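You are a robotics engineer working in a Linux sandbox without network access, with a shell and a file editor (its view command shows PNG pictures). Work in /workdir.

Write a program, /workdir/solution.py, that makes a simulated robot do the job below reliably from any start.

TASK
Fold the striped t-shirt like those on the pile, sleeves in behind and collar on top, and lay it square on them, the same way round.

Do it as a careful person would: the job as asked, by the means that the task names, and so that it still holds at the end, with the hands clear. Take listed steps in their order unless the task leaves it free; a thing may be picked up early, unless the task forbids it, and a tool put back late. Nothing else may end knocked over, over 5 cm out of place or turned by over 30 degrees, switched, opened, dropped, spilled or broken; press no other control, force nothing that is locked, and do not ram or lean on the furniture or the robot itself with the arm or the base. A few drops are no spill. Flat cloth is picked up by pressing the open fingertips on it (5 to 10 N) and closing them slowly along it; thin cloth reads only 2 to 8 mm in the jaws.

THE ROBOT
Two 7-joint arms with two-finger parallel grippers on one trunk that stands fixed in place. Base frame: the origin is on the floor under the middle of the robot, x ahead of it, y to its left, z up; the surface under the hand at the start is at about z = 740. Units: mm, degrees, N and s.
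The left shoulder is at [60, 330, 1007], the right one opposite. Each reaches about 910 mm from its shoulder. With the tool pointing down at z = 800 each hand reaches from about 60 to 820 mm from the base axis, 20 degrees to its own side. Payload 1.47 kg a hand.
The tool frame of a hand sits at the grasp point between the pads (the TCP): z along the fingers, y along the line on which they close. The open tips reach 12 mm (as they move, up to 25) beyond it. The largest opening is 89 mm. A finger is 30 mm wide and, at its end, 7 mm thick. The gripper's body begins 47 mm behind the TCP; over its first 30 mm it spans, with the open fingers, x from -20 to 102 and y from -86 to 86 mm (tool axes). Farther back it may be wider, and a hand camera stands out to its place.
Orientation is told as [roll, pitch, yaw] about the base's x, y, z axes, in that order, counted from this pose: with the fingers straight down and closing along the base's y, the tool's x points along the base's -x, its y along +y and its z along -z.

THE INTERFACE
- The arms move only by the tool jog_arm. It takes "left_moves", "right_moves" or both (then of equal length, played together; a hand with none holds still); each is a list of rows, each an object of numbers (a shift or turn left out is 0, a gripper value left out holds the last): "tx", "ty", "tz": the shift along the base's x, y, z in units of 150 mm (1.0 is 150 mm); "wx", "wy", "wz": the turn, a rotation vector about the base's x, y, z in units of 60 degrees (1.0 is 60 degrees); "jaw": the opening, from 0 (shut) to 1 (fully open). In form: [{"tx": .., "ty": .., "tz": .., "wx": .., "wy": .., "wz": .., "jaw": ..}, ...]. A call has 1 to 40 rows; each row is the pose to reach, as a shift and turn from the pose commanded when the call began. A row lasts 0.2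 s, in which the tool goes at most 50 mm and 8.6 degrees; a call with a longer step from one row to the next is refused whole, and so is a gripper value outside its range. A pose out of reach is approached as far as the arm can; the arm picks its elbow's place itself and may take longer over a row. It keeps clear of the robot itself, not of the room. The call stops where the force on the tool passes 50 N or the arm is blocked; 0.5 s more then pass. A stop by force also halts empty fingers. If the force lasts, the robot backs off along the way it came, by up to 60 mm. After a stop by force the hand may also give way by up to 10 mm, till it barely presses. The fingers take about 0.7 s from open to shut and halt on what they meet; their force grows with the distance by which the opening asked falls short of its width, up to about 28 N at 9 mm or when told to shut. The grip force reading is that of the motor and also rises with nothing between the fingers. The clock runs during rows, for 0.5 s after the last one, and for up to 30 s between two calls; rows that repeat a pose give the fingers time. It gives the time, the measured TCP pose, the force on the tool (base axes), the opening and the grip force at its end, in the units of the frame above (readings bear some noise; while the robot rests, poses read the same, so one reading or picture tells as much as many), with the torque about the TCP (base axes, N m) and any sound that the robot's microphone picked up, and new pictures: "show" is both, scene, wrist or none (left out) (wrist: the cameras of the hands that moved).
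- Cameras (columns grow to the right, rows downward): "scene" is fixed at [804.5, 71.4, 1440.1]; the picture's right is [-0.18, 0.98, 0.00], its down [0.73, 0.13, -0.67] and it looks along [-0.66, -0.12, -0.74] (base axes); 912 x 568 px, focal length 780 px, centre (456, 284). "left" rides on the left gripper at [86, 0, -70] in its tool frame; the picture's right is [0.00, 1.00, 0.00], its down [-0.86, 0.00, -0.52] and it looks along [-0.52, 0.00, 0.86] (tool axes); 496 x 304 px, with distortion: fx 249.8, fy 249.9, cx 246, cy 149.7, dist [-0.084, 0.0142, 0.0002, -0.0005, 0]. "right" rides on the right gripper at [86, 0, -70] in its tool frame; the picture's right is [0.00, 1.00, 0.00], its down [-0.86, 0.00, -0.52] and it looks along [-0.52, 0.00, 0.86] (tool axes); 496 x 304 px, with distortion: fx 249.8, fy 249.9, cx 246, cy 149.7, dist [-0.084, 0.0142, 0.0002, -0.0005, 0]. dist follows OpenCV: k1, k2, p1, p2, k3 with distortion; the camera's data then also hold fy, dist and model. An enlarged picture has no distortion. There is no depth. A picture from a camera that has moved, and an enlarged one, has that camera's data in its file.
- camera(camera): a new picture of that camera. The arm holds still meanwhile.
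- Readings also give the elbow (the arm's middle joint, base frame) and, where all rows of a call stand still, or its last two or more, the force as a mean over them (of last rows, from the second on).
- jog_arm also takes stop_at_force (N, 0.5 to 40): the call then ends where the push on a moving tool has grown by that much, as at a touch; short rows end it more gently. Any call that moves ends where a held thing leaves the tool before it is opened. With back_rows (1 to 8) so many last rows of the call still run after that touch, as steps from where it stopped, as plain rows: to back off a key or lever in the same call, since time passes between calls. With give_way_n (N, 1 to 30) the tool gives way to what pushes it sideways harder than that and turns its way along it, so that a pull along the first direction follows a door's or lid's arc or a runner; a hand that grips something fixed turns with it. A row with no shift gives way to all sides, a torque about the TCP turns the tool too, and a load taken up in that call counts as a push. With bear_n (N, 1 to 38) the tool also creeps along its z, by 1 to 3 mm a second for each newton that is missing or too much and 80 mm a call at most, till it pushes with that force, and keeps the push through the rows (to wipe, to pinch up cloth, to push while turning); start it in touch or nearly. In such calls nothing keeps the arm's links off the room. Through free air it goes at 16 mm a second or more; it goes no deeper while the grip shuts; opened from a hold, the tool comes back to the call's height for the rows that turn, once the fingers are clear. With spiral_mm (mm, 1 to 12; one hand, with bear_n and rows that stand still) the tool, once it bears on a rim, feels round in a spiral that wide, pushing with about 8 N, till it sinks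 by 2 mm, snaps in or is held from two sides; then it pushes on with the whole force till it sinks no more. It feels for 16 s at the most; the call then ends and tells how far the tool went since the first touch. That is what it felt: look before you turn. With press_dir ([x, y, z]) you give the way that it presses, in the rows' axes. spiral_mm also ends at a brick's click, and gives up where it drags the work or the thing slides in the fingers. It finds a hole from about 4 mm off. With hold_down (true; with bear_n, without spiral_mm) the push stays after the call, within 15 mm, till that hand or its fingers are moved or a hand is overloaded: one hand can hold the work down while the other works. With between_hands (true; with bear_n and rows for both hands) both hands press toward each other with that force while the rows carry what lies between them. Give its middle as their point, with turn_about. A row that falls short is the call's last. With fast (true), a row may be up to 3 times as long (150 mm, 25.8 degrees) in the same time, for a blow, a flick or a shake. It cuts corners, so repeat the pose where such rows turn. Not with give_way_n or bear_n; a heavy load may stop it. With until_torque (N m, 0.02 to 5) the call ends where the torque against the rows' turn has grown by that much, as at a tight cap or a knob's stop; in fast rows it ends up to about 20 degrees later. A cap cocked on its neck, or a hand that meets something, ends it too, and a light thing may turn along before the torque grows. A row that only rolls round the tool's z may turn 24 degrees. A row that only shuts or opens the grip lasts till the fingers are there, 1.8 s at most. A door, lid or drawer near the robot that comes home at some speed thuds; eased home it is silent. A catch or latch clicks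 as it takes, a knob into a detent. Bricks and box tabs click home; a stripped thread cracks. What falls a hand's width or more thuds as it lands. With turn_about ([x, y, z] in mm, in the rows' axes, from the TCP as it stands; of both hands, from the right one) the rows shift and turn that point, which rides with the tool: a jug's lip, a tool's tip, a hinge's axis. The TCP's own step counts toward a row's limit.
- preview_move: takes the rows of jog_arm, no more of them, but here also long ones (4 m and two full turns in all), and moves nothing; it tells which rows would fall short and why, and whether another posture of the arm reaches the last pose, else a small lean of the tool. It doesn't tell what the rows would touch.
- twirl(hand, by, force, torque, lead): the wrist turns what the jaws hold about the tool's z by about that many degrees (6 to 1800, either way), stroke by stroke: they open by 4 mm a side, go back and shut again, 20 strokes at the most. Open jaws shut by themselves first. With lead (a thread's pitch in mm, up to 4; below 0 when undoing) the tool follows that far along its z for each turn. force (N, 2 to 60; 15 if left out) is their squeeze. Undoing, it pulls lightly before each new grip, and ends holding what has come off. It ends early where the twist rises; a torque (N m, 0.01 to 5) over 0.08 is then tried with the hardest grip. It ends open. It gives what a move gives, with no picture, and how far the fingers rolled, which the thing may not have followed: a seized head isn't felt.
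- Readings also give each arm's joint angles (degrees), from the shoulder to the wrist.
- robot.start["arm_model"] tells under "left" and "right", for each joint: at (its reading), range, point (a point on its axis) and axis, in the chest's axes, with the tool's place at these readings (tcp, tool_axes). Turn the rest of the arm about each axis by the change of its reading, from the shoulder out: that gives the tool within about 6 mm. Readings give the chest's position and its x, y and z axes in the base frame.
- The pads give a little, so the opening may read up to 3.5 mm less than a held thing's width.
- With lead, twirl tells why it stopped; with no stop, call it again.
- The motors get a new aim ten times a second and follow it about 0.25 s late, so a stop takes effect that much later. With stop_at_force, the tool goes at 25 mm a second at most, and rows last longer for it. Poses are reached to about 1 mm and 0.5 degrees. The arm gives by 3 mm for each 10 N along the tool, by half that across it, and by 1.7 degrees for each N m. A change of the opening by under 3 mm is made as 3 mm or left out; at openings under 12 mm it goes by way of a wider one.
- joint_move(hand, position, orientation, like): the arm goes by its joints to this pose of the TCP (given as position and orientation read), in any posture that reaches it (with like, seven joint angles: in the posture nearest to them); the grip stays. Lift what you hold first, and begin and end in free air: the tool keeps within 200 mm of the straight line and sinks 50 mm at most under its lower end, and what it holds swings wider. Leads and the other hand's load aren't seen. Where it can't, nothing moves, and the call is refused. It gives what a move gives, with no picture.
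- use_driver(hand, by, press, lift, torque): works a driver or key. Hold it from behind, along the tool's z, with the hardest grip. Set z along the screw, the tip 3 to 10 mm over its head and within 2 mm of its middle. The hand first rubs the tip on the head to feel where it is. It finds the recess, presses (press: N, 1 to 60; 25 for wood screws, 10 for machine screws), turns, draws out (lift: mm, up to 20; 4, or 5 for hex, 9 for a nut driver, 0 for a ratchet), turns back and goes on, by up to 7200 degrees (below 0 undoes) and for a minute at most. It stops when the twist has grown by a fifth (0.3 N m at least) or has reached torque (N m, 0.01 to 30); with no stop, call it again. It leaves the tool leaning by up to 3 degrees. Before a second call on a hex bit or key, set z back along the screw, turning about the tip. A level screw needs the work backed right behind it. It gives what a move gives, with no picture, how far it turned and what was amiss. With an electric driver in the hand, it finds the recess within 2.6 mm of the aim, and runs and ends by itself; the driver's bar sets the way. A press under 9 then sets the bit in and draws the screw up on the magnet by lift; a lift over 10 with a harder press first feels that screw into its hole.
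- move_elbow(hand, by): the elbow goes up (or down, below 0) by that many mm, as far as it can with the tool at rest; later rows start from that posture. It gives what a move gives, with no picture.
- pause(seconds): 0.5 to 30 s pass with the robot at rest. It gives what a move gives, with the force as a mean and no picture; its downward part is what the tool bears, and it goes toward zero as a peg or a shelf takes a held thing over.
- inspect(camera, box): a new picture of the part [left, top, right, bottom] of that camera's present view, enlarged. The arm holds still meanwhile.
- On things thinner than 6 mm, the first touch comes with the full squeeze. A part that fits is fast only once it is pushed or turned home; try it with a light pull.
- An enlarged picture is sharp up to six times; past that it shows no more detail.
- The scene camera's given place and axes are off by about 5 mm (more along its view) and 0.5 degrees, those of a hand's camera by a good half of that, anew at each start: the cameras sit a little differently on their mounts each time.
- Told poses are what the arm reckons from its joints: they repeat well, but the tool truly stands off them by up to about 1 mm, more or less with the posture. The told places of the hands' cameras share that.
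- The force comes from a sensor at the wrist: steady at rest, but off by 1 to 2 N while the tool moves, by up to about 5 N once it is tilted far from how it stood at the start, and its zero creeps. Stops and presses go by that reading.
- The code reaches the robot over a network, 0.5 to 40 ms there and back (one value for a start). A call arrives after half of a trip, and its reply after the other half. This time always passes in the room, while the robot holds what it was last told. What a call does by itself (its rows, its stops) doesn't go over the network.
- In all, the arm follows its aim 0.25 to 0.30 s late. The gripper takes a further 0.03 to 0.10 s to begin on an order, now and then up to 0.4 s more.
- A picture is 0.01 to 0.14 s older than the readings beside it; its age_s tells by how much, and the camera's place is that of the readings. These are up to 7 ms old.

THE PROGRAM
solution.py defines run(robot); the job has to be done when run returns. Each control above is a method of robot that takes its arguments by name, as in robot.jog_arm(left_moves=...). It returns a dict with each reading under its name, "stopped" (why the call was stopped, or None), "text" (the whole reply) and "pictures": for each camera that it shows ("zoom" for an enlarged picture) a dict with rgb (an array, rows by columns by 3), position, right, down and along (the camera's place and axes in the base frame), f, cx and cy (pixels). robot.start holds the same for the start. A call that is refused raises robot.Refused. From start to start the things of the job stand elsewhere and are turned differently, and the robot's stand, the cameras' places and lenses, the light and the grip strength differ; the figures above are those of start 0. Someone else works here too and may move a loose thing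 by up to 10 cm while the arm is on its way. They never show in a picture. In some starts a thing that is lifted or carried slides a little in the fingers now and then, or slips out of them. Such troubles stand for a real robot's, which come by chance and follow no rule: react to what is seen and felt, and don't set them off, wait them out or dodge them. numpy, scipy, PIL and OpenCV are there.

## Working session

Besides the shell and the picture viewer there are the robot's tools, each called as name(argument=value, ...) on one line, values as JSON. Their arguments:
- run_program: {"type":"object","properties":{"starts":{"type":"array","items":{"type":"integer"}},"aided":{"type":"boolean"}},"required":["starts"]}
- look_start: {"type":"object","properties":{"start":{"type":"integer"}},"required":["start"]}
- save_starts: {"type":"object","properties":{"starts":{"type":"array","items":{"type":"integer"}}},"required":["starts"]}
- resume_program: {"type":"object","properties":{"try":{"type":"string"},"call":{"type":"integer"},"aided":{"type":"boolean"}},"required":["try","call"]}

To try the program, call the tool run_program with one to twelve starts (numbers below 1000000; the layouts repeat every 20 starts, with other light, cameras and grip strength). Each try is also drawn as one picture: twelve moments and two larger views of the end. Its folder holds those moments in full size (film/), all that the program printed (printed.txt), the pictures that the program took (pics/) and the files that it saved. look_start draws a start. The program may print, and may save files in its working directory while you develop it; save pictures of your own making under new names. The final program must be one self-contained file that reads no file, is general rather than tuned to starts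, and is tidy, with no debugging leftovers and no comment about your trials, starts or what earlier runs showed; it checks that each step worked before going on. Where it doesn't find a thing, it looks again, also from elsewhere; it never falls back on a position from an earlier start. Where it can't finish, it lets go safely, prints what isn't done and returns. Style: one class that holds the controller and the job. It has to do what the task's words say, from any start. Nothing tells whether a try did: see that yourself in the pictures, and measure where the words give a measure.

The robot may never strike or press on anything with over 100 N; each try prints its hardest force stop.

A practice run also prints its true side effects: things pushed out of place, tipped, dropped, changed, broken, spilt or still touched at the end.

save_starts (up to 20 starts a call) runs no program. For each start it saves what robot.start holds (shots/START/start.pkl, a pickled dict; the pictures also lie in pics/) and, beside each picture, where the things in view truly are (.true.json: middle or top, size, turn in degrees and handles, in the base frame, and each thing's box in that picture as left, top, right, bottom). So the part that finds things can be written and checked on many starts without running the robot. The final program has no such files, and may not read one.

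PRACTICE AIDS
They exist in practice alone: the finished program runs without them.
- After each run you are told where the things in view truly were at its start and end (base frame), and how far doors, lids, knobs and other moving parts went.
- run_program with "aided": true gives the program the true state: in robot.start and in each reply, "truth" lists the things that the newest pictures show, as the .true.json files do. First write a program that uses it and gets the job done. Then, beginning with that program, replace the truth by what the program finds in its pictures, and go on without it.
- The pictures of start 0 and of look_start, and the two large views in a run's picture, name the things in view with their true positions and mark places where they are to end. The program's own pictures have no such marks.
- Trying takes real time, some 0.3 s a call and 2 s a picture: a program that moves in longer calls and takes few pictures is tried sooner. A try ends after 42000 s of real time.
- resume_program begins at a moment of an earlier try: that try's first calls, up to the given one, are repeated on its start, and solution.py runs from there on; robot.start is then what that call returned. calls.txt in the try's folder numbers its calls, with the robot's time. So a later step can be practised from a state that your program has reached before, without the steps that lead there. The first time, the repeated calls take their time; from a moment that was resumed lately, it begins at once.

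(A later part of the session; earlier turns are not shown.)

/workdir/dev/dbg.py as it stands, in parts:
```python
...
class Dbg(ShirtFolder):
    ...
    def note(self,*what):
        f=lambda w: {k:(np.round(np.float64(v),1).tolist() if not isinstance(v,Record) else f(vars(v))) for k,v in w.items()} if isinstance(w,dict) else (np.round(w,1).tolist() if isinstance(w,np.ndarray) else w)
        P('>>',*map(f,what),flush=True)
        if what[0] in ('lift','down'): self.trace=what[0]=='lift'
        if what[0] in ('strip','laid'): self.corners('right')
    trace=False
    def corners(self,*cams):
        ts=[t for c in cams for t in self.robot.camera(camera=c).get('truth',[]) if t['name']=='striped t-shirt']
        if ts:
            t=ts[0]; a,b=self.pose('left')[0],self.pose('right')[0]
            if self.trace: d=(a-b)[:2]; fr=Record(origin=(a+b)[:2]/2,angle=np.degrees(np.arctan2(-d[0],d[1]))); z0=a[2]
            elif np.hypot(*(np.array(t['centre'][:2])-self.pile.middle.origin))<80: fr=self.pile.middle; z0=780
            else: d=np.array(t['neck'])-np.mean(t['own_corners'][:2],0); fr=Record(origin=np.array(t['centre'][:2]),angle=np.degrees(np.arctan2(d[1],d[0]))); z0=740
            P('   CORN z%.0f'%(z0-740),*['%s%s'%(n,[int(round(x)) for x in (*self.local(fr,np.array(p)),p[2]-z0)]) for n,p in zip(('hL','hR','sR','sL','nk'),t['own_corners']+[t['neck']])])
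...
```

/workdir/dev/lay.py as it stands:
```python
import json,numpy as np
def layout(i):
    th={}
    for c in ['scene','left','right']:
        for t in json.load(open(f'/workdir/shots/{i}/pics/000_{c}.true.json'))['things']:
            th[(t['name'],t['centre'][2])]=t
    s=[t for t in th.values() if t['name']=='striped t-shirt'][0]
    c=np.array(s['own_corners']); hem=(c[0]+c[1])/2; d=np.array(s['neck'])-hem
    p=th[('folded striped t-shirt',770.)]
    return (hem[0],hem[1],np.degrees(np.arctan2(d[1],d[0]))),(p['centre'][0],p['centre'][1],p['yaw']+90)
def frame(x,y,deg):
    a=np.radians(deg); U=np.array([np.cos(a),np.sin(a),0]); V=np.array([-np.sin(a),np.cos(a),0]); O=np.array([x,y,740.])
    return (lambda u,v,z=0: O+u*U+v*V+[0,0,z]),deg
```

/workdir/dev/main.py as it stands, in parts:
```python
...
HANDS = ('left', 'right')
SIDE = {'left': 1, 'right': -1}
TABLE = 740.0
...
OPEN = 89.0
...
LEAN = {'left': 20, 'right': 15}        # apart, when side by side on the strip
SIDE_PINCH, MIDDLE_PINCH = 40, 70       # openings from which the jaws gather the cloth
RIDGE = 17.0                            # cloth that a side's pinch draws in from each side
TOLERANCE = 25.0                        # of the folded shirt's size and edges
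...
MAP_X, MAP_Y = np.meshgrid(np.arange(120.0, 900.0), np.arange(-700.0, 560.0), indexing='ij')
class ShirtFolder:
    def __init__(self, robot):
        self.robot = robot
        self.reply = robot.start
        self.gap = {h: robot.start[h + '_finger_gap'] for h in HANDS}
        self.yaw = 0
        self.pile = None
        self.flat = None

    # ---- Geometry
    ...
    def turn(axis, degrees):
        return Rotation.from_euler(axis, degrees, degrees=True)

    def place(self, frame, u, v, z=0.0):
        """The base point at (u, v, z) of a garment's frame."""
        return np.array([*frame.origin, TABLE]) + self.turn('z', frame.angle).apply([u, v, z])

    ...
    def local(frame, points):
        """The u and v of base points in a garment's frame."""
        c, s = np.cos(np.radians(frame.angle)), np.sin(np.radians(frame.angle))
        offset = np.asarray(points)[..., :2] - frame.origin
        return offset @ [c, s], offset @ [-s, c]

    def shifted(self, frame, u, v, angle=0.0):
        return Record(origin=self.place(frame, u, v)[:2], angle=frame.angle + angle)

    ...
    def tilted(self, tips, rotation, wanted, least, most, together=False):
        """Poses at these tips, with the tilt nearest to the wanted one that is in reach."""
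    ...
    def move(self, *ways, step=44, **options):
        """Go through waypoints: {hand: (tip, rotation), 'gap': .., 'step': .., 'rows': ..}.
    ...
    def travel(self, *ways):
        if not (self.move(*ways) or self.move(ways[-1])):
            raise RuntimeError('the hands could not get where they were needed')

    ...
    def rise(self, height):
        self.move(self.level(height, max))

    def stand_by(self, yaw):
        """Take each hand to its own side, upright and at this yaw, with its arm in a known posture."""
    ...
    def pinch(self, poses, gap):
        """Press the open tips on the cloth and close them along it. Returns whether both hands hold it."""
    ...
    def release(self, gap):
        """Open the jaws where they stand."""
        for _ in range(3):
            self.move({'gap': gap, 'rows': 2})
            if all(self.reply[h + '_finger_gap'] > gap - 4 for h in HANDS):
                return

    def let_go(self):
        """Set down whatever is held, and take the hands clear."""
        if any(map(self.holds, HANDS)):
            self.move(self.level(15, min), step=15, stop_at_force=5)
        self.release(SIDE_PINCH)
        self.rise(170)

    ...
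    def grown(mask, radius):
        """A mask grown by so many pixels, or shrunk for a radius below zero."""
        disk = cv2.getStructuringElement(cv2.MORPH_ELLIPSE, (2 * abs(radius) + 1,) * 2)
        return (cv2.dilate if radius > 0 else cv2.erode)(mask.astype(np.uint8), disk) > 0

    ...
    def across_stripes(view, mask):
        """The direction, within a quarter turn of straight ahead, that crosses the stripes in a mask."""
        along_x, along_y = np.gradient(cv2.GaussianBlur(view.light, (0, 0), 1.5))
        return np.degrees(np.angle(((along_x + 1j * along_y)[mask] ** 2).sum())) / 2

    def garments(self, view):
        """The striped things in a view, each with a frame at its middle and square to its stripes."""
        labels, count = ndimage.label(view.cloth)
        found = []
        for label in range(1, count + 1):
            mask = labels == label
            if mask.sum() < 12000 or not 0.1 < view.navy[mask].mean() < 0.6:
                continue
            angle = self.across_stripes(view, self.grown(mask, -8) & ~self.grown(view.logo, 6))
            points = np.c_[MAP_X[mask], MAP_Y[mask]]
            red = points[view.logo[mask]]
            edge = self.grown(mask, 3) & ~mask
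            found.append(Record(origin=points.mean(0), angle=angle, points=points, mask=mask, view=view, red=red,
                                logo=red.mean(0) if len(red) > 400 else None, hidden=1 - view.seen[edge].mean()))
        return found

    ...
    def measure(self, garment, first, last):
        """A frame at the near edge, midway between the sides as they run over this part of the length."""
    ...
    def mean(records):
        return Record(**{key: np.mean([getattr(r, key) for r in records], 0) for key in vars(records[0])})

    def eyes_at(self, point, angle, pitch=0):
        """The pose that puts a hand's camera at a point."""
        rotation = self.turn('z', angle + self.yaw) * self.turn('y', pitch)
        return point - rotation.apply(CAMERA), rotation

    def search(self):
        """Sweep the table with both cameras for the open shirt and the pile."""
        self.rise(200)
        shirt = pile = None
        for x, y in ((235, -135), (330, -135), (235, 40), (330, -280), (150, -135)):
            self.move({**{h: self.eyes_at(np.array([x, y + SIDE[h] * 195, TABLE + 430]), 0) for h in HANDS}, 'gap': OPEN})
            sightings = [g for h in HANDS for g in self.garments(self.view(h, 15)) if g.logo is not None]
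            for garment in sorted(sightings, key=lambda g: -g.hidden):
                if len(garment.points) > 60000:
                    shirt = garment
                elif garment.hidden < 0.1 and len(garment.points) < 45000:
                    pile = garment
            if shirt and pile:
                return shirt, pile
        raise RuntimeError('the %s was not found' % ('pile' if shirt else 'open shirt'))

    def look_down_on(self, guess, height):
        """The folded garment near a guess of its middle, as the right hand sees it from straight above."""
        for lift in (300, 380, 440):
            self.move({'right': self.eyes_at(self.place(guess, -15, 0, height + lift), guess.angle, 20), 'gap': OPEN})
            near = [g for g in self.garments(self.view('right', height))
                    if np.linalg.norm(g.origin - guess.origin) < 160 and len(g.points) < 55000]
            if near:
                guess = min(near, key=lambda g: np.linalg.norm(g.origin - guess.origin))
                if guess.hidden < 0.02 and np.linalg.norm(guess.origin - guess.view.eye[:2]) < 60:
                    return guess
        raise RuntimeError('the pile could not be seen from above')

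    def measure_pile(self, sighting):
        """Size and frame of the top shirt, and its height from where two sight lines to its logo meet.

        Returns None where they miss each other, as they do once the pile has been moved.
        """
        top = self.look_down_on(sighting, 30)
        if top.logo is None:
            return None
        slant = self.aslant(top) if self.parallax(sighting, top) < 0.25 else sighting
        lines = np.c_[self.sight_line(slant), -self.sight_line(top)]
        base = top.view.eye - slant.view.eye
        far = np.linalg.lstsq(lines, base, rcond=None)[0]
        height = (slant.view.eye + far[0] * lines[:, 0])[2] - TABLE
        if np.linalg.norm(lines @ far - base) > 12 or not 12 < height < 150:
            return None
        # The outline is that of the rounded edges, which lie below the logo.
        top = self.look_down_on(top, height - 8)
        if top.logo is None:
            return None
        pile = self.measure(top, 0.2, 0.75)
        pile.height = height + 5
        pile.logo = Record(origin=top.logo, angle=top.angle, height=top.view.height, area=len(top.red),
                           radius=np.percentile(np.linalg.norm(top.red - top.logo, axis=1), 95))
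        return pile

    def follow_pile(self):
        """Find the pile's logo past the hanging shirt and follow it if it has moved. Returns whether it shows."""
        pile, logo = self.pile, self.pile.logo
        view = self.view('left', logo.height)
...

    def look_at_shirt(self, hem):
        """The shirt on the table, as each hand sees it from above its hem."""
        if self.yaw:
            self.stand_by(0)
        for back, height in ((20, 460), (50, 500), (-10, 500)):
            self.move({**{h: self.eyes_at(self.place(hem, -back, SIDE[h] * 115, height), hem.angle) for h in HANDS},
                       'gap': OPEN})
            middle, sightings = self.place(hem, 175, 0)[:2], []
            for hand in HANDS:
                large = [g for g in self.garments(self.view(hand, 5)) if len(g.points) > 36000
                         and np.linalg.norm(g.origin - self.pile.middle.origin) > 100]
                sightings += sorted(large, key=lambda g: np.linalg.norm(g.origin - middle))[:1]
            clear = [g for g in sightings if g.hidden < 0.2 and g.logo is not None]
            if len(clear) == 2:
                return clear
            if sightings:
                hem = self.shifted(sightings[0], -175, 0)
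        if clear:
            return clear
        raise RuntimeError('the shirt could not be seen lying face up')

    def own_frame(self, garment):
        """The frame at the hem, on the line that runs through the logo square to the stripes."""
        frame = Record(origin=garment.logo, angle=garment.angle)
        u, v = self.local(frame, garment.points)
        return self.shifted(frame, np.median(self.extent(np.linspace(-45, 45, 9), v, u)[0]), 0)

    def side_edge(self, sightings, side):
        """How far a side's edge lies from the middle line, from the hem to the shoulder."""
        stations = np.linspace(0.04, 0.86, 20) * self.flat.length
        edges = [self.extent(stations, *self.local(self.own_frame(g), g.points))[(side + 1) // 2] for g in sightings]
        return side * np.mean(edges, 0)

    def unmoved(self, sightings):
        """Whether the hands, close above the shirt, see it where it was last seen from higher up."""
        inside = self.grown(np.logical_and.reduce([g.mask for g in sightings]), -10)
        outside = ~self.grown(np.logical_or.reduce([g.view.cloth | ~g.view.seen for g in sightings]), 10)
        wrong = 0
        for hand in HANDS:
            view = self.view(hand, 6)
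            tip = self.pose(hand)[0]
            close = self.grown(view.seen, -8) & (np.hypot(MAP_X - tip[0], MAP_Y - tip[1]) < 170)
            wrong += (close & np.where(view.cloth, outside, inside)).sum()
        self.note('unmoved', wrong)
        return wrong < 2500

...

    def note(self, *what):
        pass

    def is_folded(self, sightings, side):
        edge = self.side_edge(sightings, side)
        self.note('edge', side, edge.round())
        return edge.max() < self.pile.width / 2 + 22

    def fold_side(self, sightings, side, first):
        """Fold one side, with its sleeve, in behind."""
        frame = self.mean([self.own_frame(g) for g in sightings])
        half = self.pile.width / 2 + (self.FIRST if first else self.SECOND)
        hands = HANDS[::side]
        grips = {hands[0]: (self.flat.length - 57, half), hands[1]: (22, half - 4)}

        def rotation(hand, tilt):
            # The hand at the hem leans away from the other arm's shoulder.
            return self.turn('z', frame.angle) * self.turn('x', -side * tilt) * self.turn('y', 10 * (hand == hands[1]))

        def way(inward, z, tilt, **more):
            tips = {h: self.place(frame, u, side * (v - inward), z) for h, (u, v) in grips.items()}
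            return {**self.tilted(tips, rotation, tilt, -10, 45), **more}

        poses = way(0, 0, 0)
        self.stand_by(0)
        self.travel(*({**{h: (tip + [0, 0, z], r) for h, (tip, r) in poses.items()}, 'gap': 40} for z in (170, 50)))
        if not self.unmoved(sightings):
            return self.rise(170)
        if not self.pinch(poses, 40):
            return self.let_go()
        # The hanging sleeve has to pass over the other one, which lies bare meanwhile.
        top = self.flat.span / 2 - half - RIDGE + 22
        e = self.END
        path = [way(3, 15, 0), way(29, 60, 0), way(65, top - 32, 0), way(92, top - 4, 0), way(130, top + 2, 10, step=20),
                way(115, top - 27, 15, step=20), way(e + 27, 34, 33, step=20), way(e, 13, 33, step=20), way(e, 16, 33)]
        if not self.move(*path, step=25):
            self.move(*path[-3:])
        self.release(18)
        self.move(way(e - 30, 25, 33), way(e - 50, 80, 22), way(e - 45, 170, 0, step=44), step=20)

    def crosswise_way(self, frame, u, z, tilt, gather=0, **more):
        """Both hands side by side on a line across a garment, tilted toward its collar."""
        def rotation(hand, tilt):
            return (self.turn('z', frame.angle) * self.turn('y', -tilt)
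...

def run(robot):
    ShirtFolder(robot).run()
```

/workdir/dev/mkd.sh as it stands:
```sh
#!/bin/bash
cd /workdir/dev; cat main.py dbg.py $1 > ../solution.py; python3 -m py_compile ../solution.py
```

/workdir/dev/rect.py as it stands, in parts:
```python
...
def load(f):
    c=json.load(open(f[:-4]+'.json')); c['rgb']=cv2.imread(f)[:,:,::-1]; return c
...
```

```bash
cd /workdir/dev; python3 - <<'EOF'
s=open('main.py').read()
def rep(a,b,n=1):
    global s
    assert s.count(a)==n,(a,s.count(a))
    s=s.replace(a,b)
a=s.index("    def look_down_on(self"); b=s.index("    def look_at_shirt")
s=s[:a]+'''    def look_down_on(self, guess, height):
        """The folded garment near a guess of its middle, as the right hand sees it from straight above."""
        for lift in (300, 380, 440):
            self.move({'right': self.eyes_at(self.place(guess, -15, 0, height + lift), guess.angle, 20), 'gap': OPEN})
            near = [g for g in self.garments(self.view('right', height))
                    if np.linalg.norm(g.origin - guess.origin) < 160 and len(g.points) < 55000 and g.logo is not None]
            if near:
                guess = min(near, key=lambda g: np.linalg.norm(g.origin - guess.origin))
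                if guess.hidden < 0.02 and np.linalg.norm(guess.origin - guess.view.eye[:2]) < 60:
                    return guess
        raise RuntimeError('no shirt was seen lying face up on the pile')

    @staticmethod
    def logo_near(view, point):
        """The red patch of a view around a point: its mask, its middle and its pixels' distances from the point."""
        away = np.hypot(MAP_X - point[0], MAP_Y - point[1])
        mask = view.logo & (away < 150)
        if mask.sum() < 300:
            return None
        return Record(mask=mask, origin=np.array([MAP_X[mask].mean(), MAP_Y[mask].mean()]), area=mask.sum(),
                      radius=np.percentile(away[mask], 95), height=view.height)

    def measure_pile(self, guess):
        """Size and frame of the top shirt, and its height from where two sight lines to its logo meet."""
        for _ in range(3):
            guess = self.look_down_on(guess, 30)
            eye = guess.view.eye
            self.move({'right': self.eyes_at(eye - [0, 150, 0], guess.angle, 20)})
            aside = self.view('right', 30)
            logo = self.logo_near(aside, guess.logo)
            if not logo:
                continue
            lines = np.c_[np.r_[guess.logo, TABLE + 30] - eye, aside.eye - np.r_[logo.origin, TABLE + 30]]
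            point = eye + lines[:, 0] * np.linalg.lstsq(lines, aside.eye - eye, rcond=None)[0][0]
            height = np.clip(point[2] - TABLE, 15, 150)
            # The outline is that of the rounded edges, which lie below the logo.
            guess = self.look_down_on(guess, height - 8)
            if np.linalg.norm(guess.logo - point[:2]) < 8:
                pile = self.measure(guess, 0.2, 0.75)
                pile.height, pile.logo = height + 5, self.logo_near(guess.view, guess.logo)
                pile.logo.angle = guess.angle
                return pile
        raise RuntimeError('the pile could not be measured')

    def follow_pile(self):
        """Find the pile's logo past the hanging shirt, and follow it if it has moved. Returns whether it shows."""
        pile, known = self.pile, self.pile.logo
        view = self.view('left', known.height)
        logo = self.logo_near(view, known.origin)
        if logo and logo.radius < known.radius + 9:
            return True
        if not (logo and 0.8 < logo.area / known.area < 1.25):
            return False
        u, v = self.local(known, pile.origin)
        angle = self.across_stripes(view, self.grown(logo.mask, 25) & ~self.grown(logo.mask, 6))
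        pile.angle += angle - known.angle
        known.origin, known.angle = logo.origin, angle
        pile.origin = self.place(known, u, v)[:2]
        return True

'''+s[b:]
rep("mask=mask, view=view, red=red,","mask=mask, view=view,")
rep("self.pile.middle.origin) > 100","self.middle(self.pile).origin) > 100")
rep("""            middle, sightings = self.place(hem, 175, 0)[:2], []""","""            middle, sightings = self.place(hem, 175, 0)[:2], []""")
rep("        self.note('unmoved', wrong)\n","")
a=s.index("    def note(self")
s=s[:a]+'''    def is_folded(self, sightings, side):
        return self.side_edge(sightings, side).max() < self.pile.width / 2 + 22

    def fold_side(self, sightings, side, first):
        """Fold one side, with its sleeve, in behind."""
        frame = self.mean([self.own_frame(g) for g in sightings])
        # Folds spread while the shirt hangs, the outer one most, so they start narrower than the pile.
        half = self.pile.width / 2 - (3 if first else 8)
        at_shoulder, at_hem = HANDS[::side]
        grips = {at_shoulder: (self.flat.length - 57, half), at_hem: (22, half - 4)}

        def rotation(hand, tilt):
            # The hand at the hem leans away from the other arm's shoulder.
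            return self.turn('z', frame.angle) * self.turn('x', -side * tilt) * self.turn('y', 10 * (hand == at_hem))

        def way(inward, z, tilt, **more):
            tips = {h: self.place(frame, u, side * (v - inward), z) for h, (u, v) in grips.items()}
            return {**self.tilted(tips, rotation, tilt, -10, 45), **more}

        poses = way(0, 0, 0)
        self.stand_by(0)
        self.travel(*({**{h: (tip + [0, 0, z], r) for h, (tip, r) in poses.items()}, 'gap': SIDE_PINCH}
                      for z in (170, 50)))
        if not (self.unmoved(sightings) and self.pinch(poses, SIDE_PINCH)):
            return self.let_go()
        # The sleeve is lifted just clear of the table, carried inward and set down, then the fold is laid over it.
        top = self.flat.span / 2 - half - RIDGE + 22
        lifting = [way(3, 15, 0), way(29, 60, 0), way(65, top - 32, 0), way(92, top - 4, 0),
                   way(130, top + 2, 10, step=20), way(115, top - 27, 15, step=20)]
        laying = [way(28, 34, 33, step=20), way(1, 13, 33, step=20), way(1, 16, 33)]
        if not self.move(*lifting, *laying, step=25):
            self.move(*laying, step=25)
        self.release(18)
        if not self.move(way(-29, 25, 33), way(-49, 80, 22), way(-44, 170, 0, step=44), step=20):
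            self.rise(170)

    def crosswise(self, frame, u, z, tilt, gather=0, **more):
        """Both hands side by side on a line across a garment, tilted toward its collar.

        To gather, they roll inward a little, which keeps the hanging side folds shut.
        """
        def rotation(hand, tilt):
            return (self.turn('z', frame.angle) * self.turn('y', -tilt)
                    * self.turn('x', -SIDE[hand] * (LEAN[hand] + 7 * gather)) * self.turn('z', 90))

        tips = {h: self.place(frame, u, SIDE[h] * (53 - 2.5 * gather), z) for h in HANDS}
        return {**self.tilted(tips, rotation, tilt, -15, 62, together=True), **more}

    def carry_to_pile(self, hang):
        """Take the hanging shirt over the pile's far edge, looking for the pile from there and from nearby."""
        for beyond, tilt in ((0, 20), (90, 20), (-110, 0)):
            way = self.crosswise(self.pile, MIDDLE_PINCH / 2 + hang - 5 + beyond, self.pile.height + hang + 30, tilt, 1)
            self.move(way, step=35)
            if not all(map(self.holds, HANDS)):
                return False
            if self.follow_pile():
                return True
        return False

    def lay_down(self, frame, height, hang):
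        """Set the hanging ends down at a frame's far edge and lay the fold back toward its near edge."""
        # The collar's half hangs a little toward the side that was folded first.
        frame = self.shifted(frame, MIDDLE_PINCH / 2, -5 * self.order[0])

        def way(u, z, tilt, gather=0):
            return self.crosswise(frame, u, height + z, tilt, gather)

        self.move(way(hang - 5, hang + 30, 20, 1), step=25)
        lowering = [way(hang - 8, hang, 20, 1), way(hang - 38, hang - 16, 18, 1), way(0.44 * hang, 0.63 * hang, 14, 1)]
        laying = [way(20, 48, 10, 0.3), way(0, 26, 8), way(-2, 28, 8)]
        if not self.move(*lowering, *laying, step=22):
            self.move(*laying, step=22)
        self.release(36)
        if not self.move(way(-8, 32, 8), way(-18, 72, 6), way(10, 150, 0), step=20):
            self.rise(height + 150)

    def fold_onto_pile(self, sightings):
        """Lift the strip by its middle and lay it on the pile, hem under and collar on top.

        Returns False where the strip has to be looked at again first.
        """
        strip = self.mean([self.measure(g, 0.06, 0.85) for g in sightings])
        if strip.length < 0.88 * self.flat.length:
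            raise RuntimeError('the shirt lies crumpled')
        middle = 0.485 * strip.length
        hang = middle - 0.4 * MIDDLE_PINCH
        self.stand_by(90)
        self.travel(self.crosswise(strip, middle, 190, 0, gap=MIDDLE_PINCH), self.crosswise(strip, middle, 65, 0))
        lifting = [self.crosswise(strip, middle, 25, 0), self.crosswise(strip, middle + 6, 100, 0, 1),
                   self.crosswise(strip, middle + 12, self.pile.height + hang + 30, 10, 1)]
        if not (self.unmoved(sightings) and self.pinch(self.crosswise(strip, middle, 8, 0), MIDDLE_PINCH)
                and self.move(*lifting, step=30) and all(map(self.holds, HANDS))):
            self.let_go()
            return False
        if not self.carry_to_pile(hang):
            trouble = 'the pile was not found again' if all(map(self.holds, HANDS)) else 'the shirt slipped'
            self.lay_down(self.shifted(strip, middle - hang, 0), 0, hang)
            raise RuntimeError(trouble + ', so the shirt is not on the pile')
        self.lay_down(self.pile, self.pile.height, hang)
        return True

    def check_pile(self):
        """Compare the shirt on the pile with the one that was on top before."""
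        pile = self.pile
        self.move({'left': (np.array([430, 150, TABLE + 235]), self.turn('z', self.yaw))})
        u, v = self.local(self.middle(pile), self.look_down_on(self.middle(pile), pile.height + 7).points)
        beyond = np.array([[-u.min(), u.max()], [-v.min(), v.max()]]) - [[pile.length / 2], [pile.span / 2]]
        if max(abs(beyond).max(), abs(beyond.sum(1)).max()) > TOLERANCE:
            raise RuntimeError('the shirt does not match the size and edges of the pile')

    def job(self):
        shirt, pile = self.search()
        self.pile = self.measure_pile(pile)
        sightings = self.look_at_shirt(self.own_frame(shirt))
        self.flat = self.mean([self.measure(g, 0.05, 0.5) for g in sightings])
        self.flat.span = 2 * np.mean([abs(self.local(self.own_frame(g), g.points)[1]).max() for g in sightings])
        # A fold draws the shirt toward its side, so far to the left the right side comes first.
        self.order = (-1, 1) if shirt.origin[1] > 100 else (1, -1)
        for _ in range(7):
            unfolded = [side for side in self.order if not self.is_folded(sightings, side)]
            if unfolded:
                self.fold_side(sightings, unfolded[0], first=len(unfolded) == 2)
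            elif self.fold_onto_pile(sightings):
                return self.check_pile()
            sightings = self.look_at_shirt(self.own_frame(sightings[0]))
        raise RuntimeError('the shirt could not be folded')

    def run(self):
        try:
            self.job()
        except (RuntimeError, self.robot.Refused) as error:
            print('Not done:', error)
            self.let_go()


def run(robot):
    ShirtFolder(robot).run()
'''
rep('''        self.pile = None
        self.flat = None
''','''        self.pile = self.flat = self.order = None
''')
open('main.py','w').write(s)

d=open('dbg.py').read()
d=d.replace("self.pile.middle.origin","self.middle(self.pile).origin").replace("fr=self.pile.middle;","fr=self.middle(self.pile);")
d=d.replace("        if what[0] in ('lift','down'): self.trace=what[0]=='lift'\n","")
d=d.replace('''def run(robot):
    Dbg''','''    def is_folded(self,s,side):
        self.note('edge',side,self.side_edge(s,side).round()); return super().is_folded(s,side)
    def measure_pile(self,g):
        p=super().measure_pile(g); self.note('pile',{k:v for k,v in vars(p).items() if k!='logo'}); self.note('logo',{k:v for k,v in vars(p.logo).items() if k!='mask'}); return p
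    def logo_near(self,v,pt):
        l=ShirtFolder.logo_near(v,pt); self.note('near',l and {k:v for k,v in vars(l).items() if k!='mask'}); return l
    def follow_pile(self):
        self.trace=True; self.corners('left'); self.trace=False
        r=super().follow_pile(); self.note('follow',r,{k:v for k,v in vars(self.pile).items() if k!='logo'}); return r
    def unmoved(self,s):
        r=super().unmoved(s); self.note('unmoved',r); return r
    def fold_onto_pile(self,s):
        self.note('strip',vars(self.mean([self.measure(g,0.06,0.85) for g in s]))); return super().fold_onto_pile(s)
    def look_down_on(self,g,h):
        top=super().look_down_on(g,h)
        if self.flat:
            laid=self.measure(top,0.15,0.75); u,v=self.local(self.pile,top.points)
            edges=np.array([u.min(),u.max()-self.pile.length,v.min()+self.pile.span/2,v.max()-self.pile.span/2])
            self.note('laid',vars(laid),edges.round(),np.round(self.local(laid,top.logo)))
        return top
def run(robot):
    Dbg''')
open('dbg.py','w').write(d)
EOF
python3 -m pyflakes main.py 2>&1 | head; awk 'length>120{print FILENAME": "FNR": "length}' main.py; cat dry2.py
```

```text
python3.13: No module named pyflakes
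main.py: 313: 122

class Dry(Dbg):
    def own_frame(self,g): return g
    def measure(self,g,a,b): return Record(origin=g.origin,angle=g.angle,width=155,length=350,span=160)
    def unmoved(self,s): return True
    def pinch(self,poses,gap):
        self.travel({h:(t+[0,0,10],r) for h,(t,r) in poses.items()}); return True
    def holds(self,h): return True
    def look(self,hem): self.move({**{h: self.eyes_at(self.place(hem, -20, SIDE[h] * 115, 440), hem.angle) for h in HANDS},'gap': OPEN})
    def job(self):
        global TABLE
        TABLE=760.; i=which(self.robot); P('layout',i); s,p=LAY[i]
        frame=Record(origin=np.array(s[:2]),angle=s[2]); self.pile=self.shifted(Record(origin=np.array(p[:2]),angle=p[2]),-87,0); self.pile.width=159; self.pile.height=25
        self.flat=Record(length=355,span=431)
        self.rise(200); first=-1 if s[1]>100 else 1
        self.look(frame); self.fold_side([frame],first); self.look(frame); frame=self.shifted(frame,0,first*12); self.fold_side([frame],-first); self.look(frame)
        self.fold_onto_pile([frame])
        self.move({'left': (np.array([430, 150, TABLE + 235]), self.turn('z', self.yaw))})
        g=self.shifted(self.pile,87,0)
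        self.move({'right': self.eyes_at(self.place(g, -15, 0, 340), g.angle, 20), 'gap': OPEN}); self.view('right',20)
def run(robot): Dry(robot).run()
```

```bash
cd /workdir/dev; python3 - <<'EOF'
s=open('main.py').read()
def rep(a,b,n=1):
    global s
    assert s.count(a)==n,(a,s.count(a))
    s=s.replace(a,b)
rep('''            self.move(way, step=35)
            if not all(map(self.holds, HANDS)):
                return False
            if self.follow_pile():
                return True
''','''            arrived = self.move(way, step=35)
            if not all(map(self.holds, HANDS)):
                return False
            if arrived and self.follow_pile():
                return True
''')
rep('''            self.move({**{h: self.eyes_at(np.array([x, y + SIDE[h] * 195, TABLE + 430]), 0) for h in HANDS}, 'gap': OPEN})
''','''            poses = {h: self.eyes_at(np.array([x, y + SIDE[h] * 195, TABLE + 430]), 0) for h in HANDS}
            self.move({**poses, 'gap': OPEN})
''')
open('main.py','w').write(s)
EOF
awk 'length>120{print FILENAME": "FNR": "length}' main.py; ./mkd.sh; tail -5 ../solution.py
cat > t_follow.py <<'EOF'
# offline: logo visibility in hanging left pictures
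import sys,glob,json; sys.path.insert(0,'/workdir/dev')
import numpy as np, main
from rect import load
from lay import *
for d in sorted(glob.glob('/workdir/runs/019_*'))+sorted(glob.glob('/workdir/runs/022_*'))[:4]:
    n=int(d.split('start')[1]); x,y,b=layout(n%20)[1]
    for f in sorted(glob.glob(d+'/pics/*_left.png')):
        c=load(f)
        if np.hypot(c['position'][0]-x,c['position'][1]-y)<130 and c['position'][2]>1040:
            class R:
                start={'left_finger_gap':8,'right_finger_gap':8}
                def camera(s,camera): return {'pictures':{camera:{**c,**{k:np.array(c[k]) for k in ('position','right','down','along')}}}}
            s=main.ShirtFolder(R()); s.clear_of_fingers=lambda h,p: np.ones(p['rgb'].shape[:2],bool)
            v=s.view('left',29); l=s.logo_near(v,(x,y))
            print(n,f[-14:],np.round(c['position']),l and (np.round(l.origin-[x,y]),l.area,round(l.radius)), l and round(s.across_stripes(v,s.grown(l.mask,25)&~s.grown(l.mask,6))-b,1)); break
EOF
python3 t_follow.py
```

```text
            edges=np.array([u.min(),u.max()-self.pile.length,v.min()+self.pile.span/2,v.max()-self.pile.span/2])
            self.note('laid',vars(laid),edges.round(),np.round(self.local(laid,top.logo)))
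        return top
def run(robot):
    Dbg(robot).run()
120 s/063_left.png [ 456. -359. 1071.] (array([-12.,  12.]), np.int64(1143), 42) 0.9
121 s/064_left.png [ 504. -399. 1041.] (array([ 3., 11.]), np.int64(422), 29) 1.9
122 s/063_left.png [ 388. -330. 1074.] (array([-10.,   8.]), np.int64(1161), 37) 2.5
123 s/065_left.png [ 532. -363. 1045.] (array([ 4., 12.]), np.int64(409), 29) 1.2
124 s/066_left.png [ 436. -350. 1068.] (array([-16.,   8.]), np.int64(1129), 43) 1.6
125 s/066_left.png [ 475. -365. 1071.] (array([-24.,   2.]), np.int64(1143), 51) 1.7
128 s/066_left.png [ 407. -245. 1071.] (array([-19.,  18.]), np.int64(1252), 53) 1.2
132 s/066_left.png [ 534. -365. 1057.] (array([-14.,   7.]), np.int64(1231), 42) 1.9
134 s/066_left.png [ 402. -361. 1067.] (array([-8., 15.]), np.int64(1185), 42) 1.7
136 s/065_left.png [ 416. -325. 1068.] (array([-15.,  12.]), np.int64(1152), 46) 1.7
139 s/067_left.png [ 391. -403. 1066.] (array([-18.,  -2.]), np.int64(1132), 45) 2.1
140 s/075_left.png [ 466. -362. 1064.] (array([-10.,  14.]), np.int64(1133), 41) 1.2
142 s/076_left.png [ 395. -330. 1067.] (array([-16.,   6.]), np.int64(1147), 43) 1.8
144 s/074_left.png [ 437. -355. 1061.] (array([-16.,  10.]), np.int64(1178), 44) 1.3
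159 s/075_left.png [ 396. -403. 1066.] (array([-18.,   6.]), np.int64(1268), 44) 2.3
```

```bash
cd /workdir/dev; cat > t_follow.py <<'EOF'
import sys,glob,json; sys.path.insert(0,'/workdir/dev')
import numpy as np, main, cv2
from rect import load
from lay import *
def V(f,h):
    c=load(f)
    class R:
        start={'left_finger_gap':8,'right_finger_gap':8}
        def camera(s,camera): return {'pictures':{camera:{**c,**{k:np.array(c[k]) for k in ('position','right','down','along')}}}}
    s=main.ShirtFolder(R()); s.clear_of_fingers=lambda h,p: np.ones(p['rgb'].shape[:2],bool)
    return s,s.view('left',h),c
ims=[]
for d in sorted(glob.glob('/workdir/runs/019_*'))+sorted(glob.glob('/workdir/runs/022_*'))[:4]:
    n=int(d.split('start')[1]); x,y,b=layout(n%20)[1]
    tops=[f for f in sorted(glob.glob(d+'/pics/*_right.png'))[:4] if np.hypot(*(np.array(load(f)['position'][:2])-[x,y]))<50]
    s,v,c0=V(tops[-1],29); k=s.logo_near(v,(x,y)); k=s.logo_near(v,k.origin); a0=s.across_stripes(v,s.grown(k.mask,25)&~s.grown(k.mask,6))
    for f in sorted(glob.glob(d+'/pics/*_left.png')):
        c=load(f)
        if np.hypot(c['position'][0]-x,c['position'][1]-y)<130 and c['position'][2]>1040:
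            s,v,c=V(f,29); l=s.logo_near(v,k.origin)
            print(n,'ref',np.round(k.origin-[x,y]),k.area,round(k.radius),round(a0-b,1),'| hang',np.round(l.origin-k.origin),l.area,round(l.radius),round(s.across_stripes(v,s.grown(l.mask,25)&~s.grown(l.mask,6))-a0,1)); ims.append(c['rgb'][:,:,::-1]); break
cv2.imwrite('view.png',np.vstack([np.hstack(ims[i:i+3]) for i in (0,3,6)]))
EOF
python3 t_follow.py
```

```text
120 ref [-16.  13.] 1267 27 0.9 | hang [ 4. -1.] 1143 25 0.0
121 ref [-17.  10.] 1172 27 1.5 | hang [20.  2.] 422 30 0.4
122 ref [-21.   7.] 1319 28 2.4 | hang [10.  1.] 1161 31 0.1
123 ref [-16.  11.] 1283 28 1.6 | hang [20.  0.] 409 30 -0.5
124 ref [-17.  12.] 1259 28 1.3 | hang [ 1. -4.] 1129 27 0.3
125 ref [-16.   3.] 1189 27 1.5 | hang [-8. -0.] 1143 36 0.2
128 ref [-12.  14.] 1245 28 1.0 | hang [-7.  4.] 1252 36 0.2
132 ref [-18.   8.] 1168 27 1.6 | hang [ 4. -1.] 1231 26 0.3
134 ref [-9. 18.] 1179 28 1.4 | hang [ 1. -3.] 1185 26 0.3
136 ref [-12.  12.] 1214 27 1.2 | hang [-3. -0.] 1152 30 0.5
139 ref [-18.   2.] 1231 27 1.9 | hang [-0. -4.] 1132 29 0.2
140 ref [-8. 12.] 1206 27 0.6 | hang [-3.  2.] 1133 30 0.6
142 ref [-17.   8.] 1230 27 1.9 | hang [ 1. -2.] 1147 27 -0.1
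144 ref [-18.  10.] 1263 28 1.0 | hang [2. 0.] 1178 26 0.4
159 ref [-18.   3.] 1233 28 2.0 | hang [-0.  4.] 1268 28 0.4
```

View /workdir/dev/view.png

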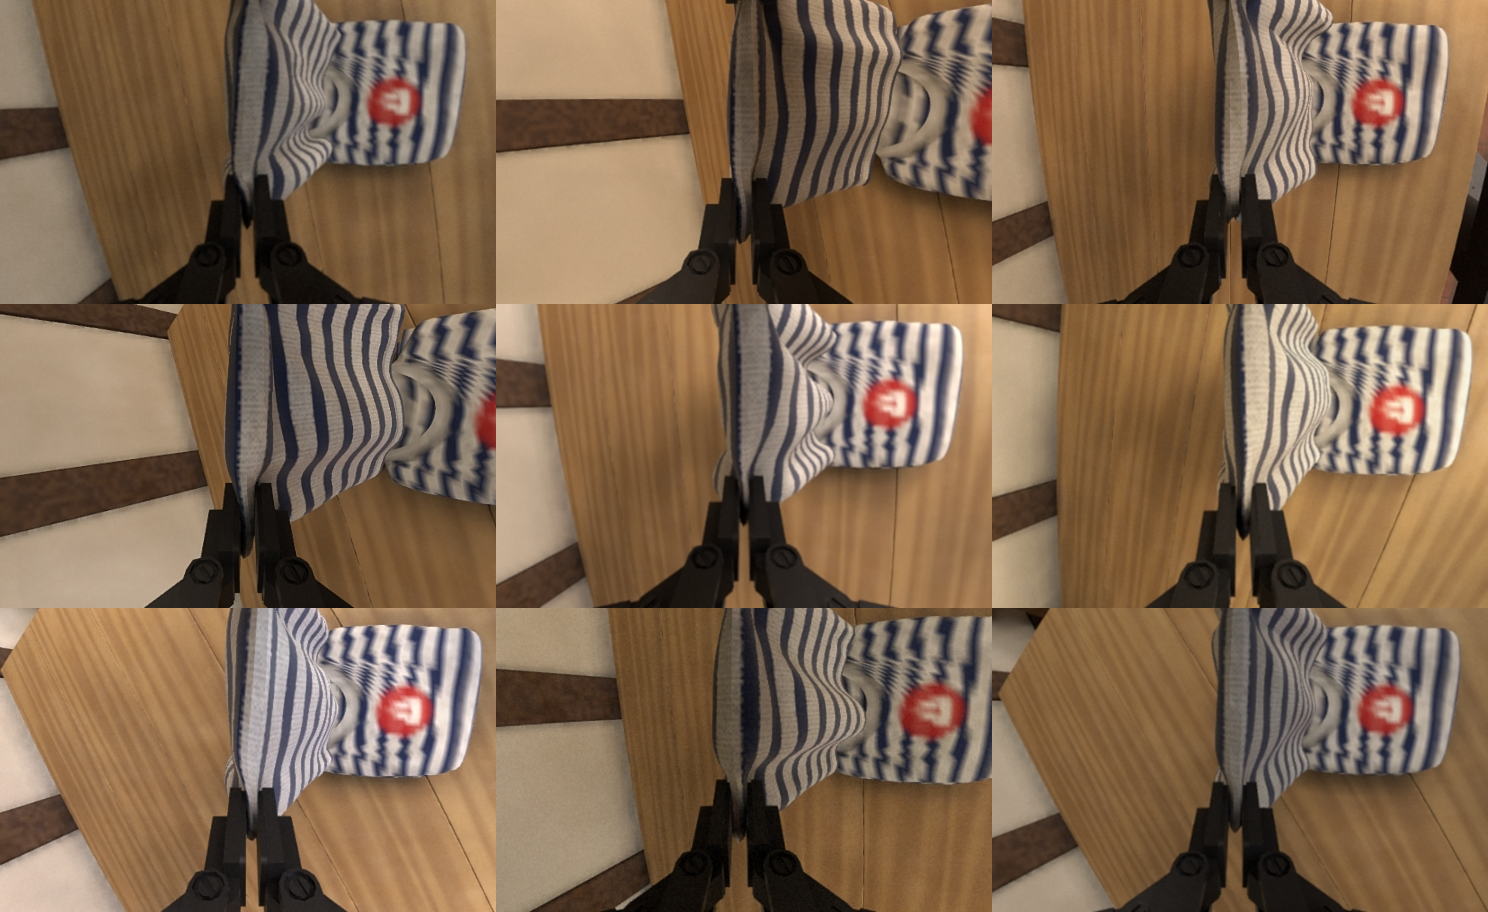

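```bash
cd /workdir/dev; sed -i 's/known.radius + 9:/known.radius + 15:/; s/((0, 20), (90, 20), (-110, 0))/((0, 20), (-30, 20), (90, 20), (-130, 0))/; s/if mask.sum() < 300:/if mask.sum() < 200:/' main.py; grep -n "radius + 15\|(-30, 20)\|< 200" main.py; ./mkd.sh
```

```text
342:        if mask.sum() < 200:
374:        if logo and logo.radius < known.radius + 15:
482:        for beyond, tilt in ((0, 20), (-30, 20), (90, 20), (-130, 0)):
```

run_program(starts=[201,203,205,206,207,208,210,212,214,216,217,218])

```text
start 201: the program ran to its end; ended at 112 s after 65 calls; force stops 0; side effects: none; picture: runs/023_start201/film.png
truly, at the start (base frame, mm): striped t-shirt middle [544.0, -54.0, 742.0], its own corners (two of the hem, then the upper outer ends) [[354.0, 71.0, 742.0], [369.0, -198.0, 744.0], [642.0, -258.0, 743.0], [620.0, 160.0, 743.0]], the middle of its top edge [704.0, -45.0, 742.0], 100% lying open; folded striped t-shirt middle [512.0, -404.0, 770.0], turned -109.0 degrees; folded striped t-shirt middle [520.0, -410.0, 750.0], turned -111.0 degrees
truly, at the end (base frame, mm): striped t-shirt middle [501.0, -401.0, 796.0], its own corners (two of the hem, then the upper outer ends) [[574.0, -398.0, 795.0], [549.0, -436.0, 786.0], [549.0, -375.0, 809.0], [532.0, -412.0, 789.0]], the middle of its top edge [587.0, -428.0, 782.0], 29% lying open; folded striped t-shirt middle [512.0, -404.0, 770.0], turned -109.0 degrees; folded striped t-shirt middle [520.0, -410.0, 750.0], turned -111.0 degrees

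start 203: the program ran to its end; ended at 129 s after 68 calls; force stops 0; side effects: none; picture: runs/023_start203/film.png
truly, at the start (base frame, mm): striped t-shirt middle [474.0, 64.0, 742.0], its own corners (two of the hem, then the upper outer ends) [[272.0, 165.0, 742.0], [318.0, -100.0, 744.0], [597.0, -127.0, 743.0], [525.0, 285.0, 743.0]], the middle of its top edge [633.0, 91.0, 742.0], 100% lying open; folded striped t-shirt middle [538.0, -367.0, 770.0], turned -116.0 degrees; folded striped t-shirt middle [546.0, -370.0, 750.0], turned -119.0 degrees
truly, at the end (base frame, mm): striped t-shirt middle [535.0, -369.0, 794.0], its own corners (two of the hem, then the upper outer ends) [[627.0, -370.0, 788.0], [584.0, -407.0, 795.0], [599.0, -362.0, 800.0], [567.0, -388.0, 788.0]], the middle of its top edge [611.0, -403.0, 785.0], 28% lying open; folded striped t-shirt middle [538.0, -367.0, 770.0], turned -116.0 degrees; folded striped t-shirt middle [546.0, -370.0, 750.0], turned -119.0 degrees

start 205: the program ran to its end; ended at 112 s after 65 calls; force stops 0; side effects: none; picture: runs/023_start205/film.png
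truly, at the start (base frame, mm): striped t-shirt middle [472.0, 24.0, 742.0], its own corners (two of the hem, then the upper outer ends) [[294.0, 164.0, 742.0], [286.0, -105.0, 744.0], [553.0, -187.0, 743.0], [565.0, 230.0, 743.0]], the middle of its top edge [632.0, 19.0, 742.0], 100% lying open; folded striped t-shirt middle [434.0, -376.0, 770.0], turned -78.0 degrees; folded striped t-shirt middle [442.0, -365.0, 750.0], turned -81.0 degrees
truly, at the end (base frame, mm): striped t-shirt middle [432.0, -379.0, 795.0], its own corners (two of the hem, then the upper outer ends) [[491.0, -333.0, 787.0], [498.0, -383.0, 787.0], [474.0, -344.0, 797.0], [463.0, -366.0, 791.0]], the middle of its top edge [521.0, -357.0, 781.0], 28% lying open; folded striped t-shirt middle [434.0, -376.0, 770.0], turned -78.0 degrees; folded striped t-shirt middle [442.0, -365.0, 750.0], turned -81.0 degrees

start 206: the program ran to its end; ended at 120 s after 65 calls; force stops 0; side effects: none; picture: runs/023_start206/film.png
truly, at the start (base frame, mm): striped t-shirt middle [467.0, 12.0, 742.0], its own corners (two of the hem, then the upper outer ends) [[272.0, 128.0, 742.0], [299.0, -140.0, 744.0], [574.0, -188.0, 743.0], [533.0, 228.0, 743.0]], the middle of its top edge [627.0, 27.0, 742.0], 100% lying open; folded striped t-shirt middle [404.0, -352.0, 770.0], turned -102.0 degrees; folded striped t-shirt middle [413.0, -358.0, 750.0], turned -104.0 degrees
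truly, at the end (base frame, mm): striped t-shirt middle [393.0, -354.0, 794.0], its own corners (two of the hem, then the upper outer ends) [[461.0, -339.0, 790.0], [452.0, -381.0, 789.0], [444.0, -322.0, 806.0], [433.0, -348.0, 799.0]], the middle of its top edge [480.0, -382.0, 782.0], 30% lying open; folded striped t-shirt middle [404.0, -352.0, 770.0], turned -102.0 degrees; folded striped t-shirt middle [413.0, -358.0, 750.0], turned -104.0 degrees

start 207: the program ran to its end; ended at 119 s after 65 calls; force stops 0; side effects: none; picture: runs/023_start207/film.png
truly, at the start (base frame, mm): striped t-shirt middle [520.0, -23.0, 742.0], its own corners (two of the hem, then the upper outer ends) [[355.0, 132.0, 742.0], [323.0, -135.0, 744.0], [582.0, -241.0, 743.0], [631.0, 174.0, 743.0]], the middle of its top edge [679.0, -42.0, 742.0], 100% lying open; folded striped t-shirt middle [420.0, -390.0, 770.0], turned -88.0 degrees; folded striped t-shirt middle [428.0, -387.0, 750.0], turned -91.0 degrees
truly, at the end (base frame, mm): striped t-shirt middle [414.0, -392.0, 795.0], its own corners (two of the hem, then the upper outer ends) [[486.0, -345.0, 782.0], [476.0, -417.0, 790.0], [475.0, -374.0, 791.0], [443.0, -394.0, 785.0]], the middle of its top edge [500.0, -383.0, 782.0], 28% lying open; folded striped t-shirt middle [420.0, -390.0, 770.0], turned -88.0 degrees; folded striped t-shirt middle [428.0, -387.0, 750.0], turned -91.0 degrees

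start 208: the program ran to its end; ended at 130 s after 65 calls; force stops 0; side effects: none; picture: runs/023_start208/film.png
truly, at the start (base frame, mm): striped t-shirt middle [470.0, 123.0, 742.0], its own corners (two of the hem, then the upper outer ends) [[300.0, 272.0, 742.0], [277.0, 4.0, 744.0], [539.0, -93.0, 743.0], [575.0, 323.0, 743.0]], the middle of its top edge [630.0, 109.0, 742.0], 100% lying open; folded striped t-shirt middle [370.0, -228.0, 770.0], turned -122.0 degrees; folded striped t-shirt middle [378.0, -228.0, 750.0], turned -125.0 degrees; wicker basket middle [820.0, 590.0, 805.0], turned -87.0 degrees
truly, at the end (base frame, mm): striped t-shirt middle [365.0, -223.0, 796.0], its own corners (two of the hem, then the upper outer ends) [[439.0, -243.0, 791.0], [414.0, -276.0, 792.0], [413.0, -233.0, 791.0], [375.0, -279.0, 806.0]], the middle of its top edge [446.0, -260.0, 782.0], 28% lying open; folded striped t-shirt middle [370.0, -228.0, 770.0], turned -122.0 degrees; folded striped t-shirt middle [378.0, -228.0, 750.0], turned -125.0 degrees

start 210: the program ran to its end; ended at 123 s after 65 calls; force stops 0; side effects: none; picture: runs/023_start210/film.png
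truly, at the start (base frame, mm): striped t-shirt middle [445.0, 166.0, 742.0], its own corners (two of the hem, then the upper outer ends) [[243.0, 268.0, 742.0], [289.0, 3.0, 744.0], [567.0, -25.0, 743.0], [496.0, 387.0, 743.0]], the middle of its top edge [604.0, 193.0, 742.0], 100% lying open; folded striped t-shirt middle [512.0, -228.0, 770.0], turned -85.0 degrees; folded striped t-shirt middle [521.0, -222.0, 750.0], turned -87.0 degrees
truly, at the end (base frame, mm): striped t-shirt middle [500.0, -226.0, 795.0], its own corners (two of the hem, then the upper outer ends) [[555.0, -200.0, 785.0], [555.0, -233.0, 792.0], [549.0, -215.0, 784.0], [548.0, -256.0, 797.0]], the middle of its top edge [594.0, -208.0, 782.0], 30% lying open; folded striped t-shirt middle [512.0, -228.0, 770.0], turned -85.0 degrees; folded striped t-shirt middle [521.0, -222.0, 750.0], turned -87.0 degrees

start 212: the program ran to its end; ended at 154 s after 81 calls; force stops 0; side effects: none; picture: runs/023_start212/film.png
truly, at the start (base frame, mm): striped t-shirt middle [487.0, 41.0, 742.0], its own corners (two of the hem, then the upper outer ends) [[286.0, 146.0, 742.0], [327.0, -120.0, 744.0], [605.0, -152.0, 743.0], [541.0, 261.0, 743.0]], the middle of its top edge [646.0, 65.0, 742.0], 100% lying open; folded striped t-shirt middle [517.0, -367.0, 770.0], turned -97.0 degrees; folded striped t-shirt middle [525.0, -370.0, 750.0], turned -99.0 degrees
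truly, at the end (base frame, mm): striped t-shirt middle [515.0, -373.0, 796.0], its own corners (two of the hem, then the upper outer ends) [[591.0, -367.0, 788.0], [563.0, -412.0, 791.0], [569.0, -346.0, 798.0], [566.0, -392.0, 786.0]], the middle of its top edge [604.0, -380.0, 780.0], 28% lying open; folded striped t-shirt middle [517.0, -367.0, 770.0], turned -97.0 degrees; folded striped t-shirt middle [525.0, -370.0, 750.0], turned -99.0 degrees

start 214: the program ran to its end; ended at 120 s after 65 calls; force stops 0; side effects: none; picture: runs/023_start214/film.png
truly, at the start (base frame, mm): striped t-shirt middle [448.0, 45.0, 742.0], its own corners (two of the hem, then the upper outer ends) [[241.0, 135.0, 742.0], [302.0, -127.0, 744.0], [581.0, -139.0, 743.0], [486.0, 268.0, 743.0]], the middle of its top edge [605.0, 82.0, 742.0], 100% lying open; folded striped t-shirt middle [366.0, -347.0, 770.0], turned -125.0 degrees; folded striped t-shirt middle [374.0, -346.0, 750.0], turned -127.0 degrees
truly, at the end (base frame, mm): striped t-shirt middle [356.0, -347.0, 797.0], its own corners (two of the hem, then the upper outer ends) [[424.0, -353.0, 790.0], [393.0, -393.0, 790.0], [411.0, -343.0, 807.0], [392.0, -367.0, 790.0]], the middle of its top edge [430.0, -406.0, 782.0], 30% lying open; folded striped t-shirt middle [366.0, -347.0, 770.0], turned -125.0 degrees; folded striped t-shirt middle [374.0, -346.0, 750.0], turned -127.0 degrees

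start 216: the program ran to its end; ended at 119 s after 65 calls; force stops 0; side effects: none; picture: runs/023_start216/film.png
truly, at the start (base frame, mm): striped t-shirt middle [496.0, 13.0, 742.0], its own corners (two of the hem, then the upper outer ends) [[299.0, 123.0, 742.0], [333.0, -144.0, 744.0], [610.0, -184.0, 743.0], [557.0, 231.0, 743.0]], the middle of its top edge [656.0, 33.0, 742.0], 100% lying open; folded striped t-shirt middle [379.0, -311.0, 770.0], turned -115.0 degrees; folded striped t-shirt middle [387.0, -314.0, 750.0], turned -118.0 degrees
truly, at the end (base frame, mm): striped t-shirt middle [369.0, -307.0, 797.0], its own corners (two of the hem, then the upper outer ends) [[451.0, -310.0, 787.0], [424.0, -330.0, 797.0], [424.0, -299.0, 805.0], [399.0, -320.0, 788.0]], the middle of its top edge [446.0, -346.0, 782.0], 29% lying open; folded striped t-shirt middle [379.0, -311.0, 770.0], turned -115.0 degrees; folded striped t-shirt middle [387.0, -314.0, 750.0], turned -118.0 degrees

start 217: the program ran to its end; ended at 120 s after 65 calls; force stops 0; side effects: none; picture: runs/023_start217/film.png
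truly, at the start (base frame, mm): striped t-shirt middle [474.0, 22.0, 742.0], its own corners (two of the hem, then the upper outer ends) [[273.0, 127.0, 742.0], [314.0, -139.0, 744.0], [592.0, -171.0, 743.0], [528.0, 242.0, 743.0]], the middle of its top edge [633.0, 46.0, 742.0], 100% lying open; folded striped t-shirt middle [482.0, -309.0, 770.0], turned -108.0 degrees; folded striped t-shirt middle [490.0, -315.0, 750.0], turned -111.0 degrees
truly, at the end (base frame, mm): striped t-shirt middle [472.0, -303.0, 796.0], its own corners (two of the hem, then the upper outer ends) [[547.0, -298.0, 782.0], [519.0, -358.0, 785.0], [511.0, -270.0, 803.0], [495.0, -334.0, 787.0]], the middle of its top edge [561.0, -324.0, 782.0], 27% lying open; folded striped t-shirt middle [482.0, -309.0, 770.0], turned -108.0 degrees; folded striped t-shirt middle [490.0, -315.0, 750.0], turned -111.0 degrees

start 218: the program ran to its end; ended at 119 s after 67 calls; force stops 0; side effects: none; picture: runs/023_start218/film.png
truly, at the start (base frame, mm): striped t-shirt middle [450.0, 54.0, 742.0], its own corners (two of the hem, then the upper outer ends) [[253.0, 164.0, 742.0], [287.0, -103.0, 744.0], [564.0, -143.0, 743.0], [511.0, 272.0, 743.0]], the middle of its top edge [610.0, 74.0, 742.0], 100% lying open; folded striped t-shirt middle [444.0, -358.0, 770.0], turned -93.0 degrees; folded striped t-shirt middle [452.0, -358.0, 750.0], turned -95.0 degrees
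truly, at the end (base frame, mm): striped t-shirt middle [438.0, -359.0, 796.0], its own corners (two of the hem, then the upper outer ends) [[506.0, -317.0, 790.0], [487.0, -374.0, 788.0], [508.0, -368.0, 781.0], [470.0, -348.0, 787.0]], the middle of its top edge [532.0, -356.0, 781.0], 32% lying open; folded striped t-shirt middle [444.0, -358.0, 770.0], turned -93.0 degrees; folded striped t-shirt middle [452.0, -358.0, 750.0], turned -95.0 degrees
Not done: the shirt does not match the size and edges of the pile
```

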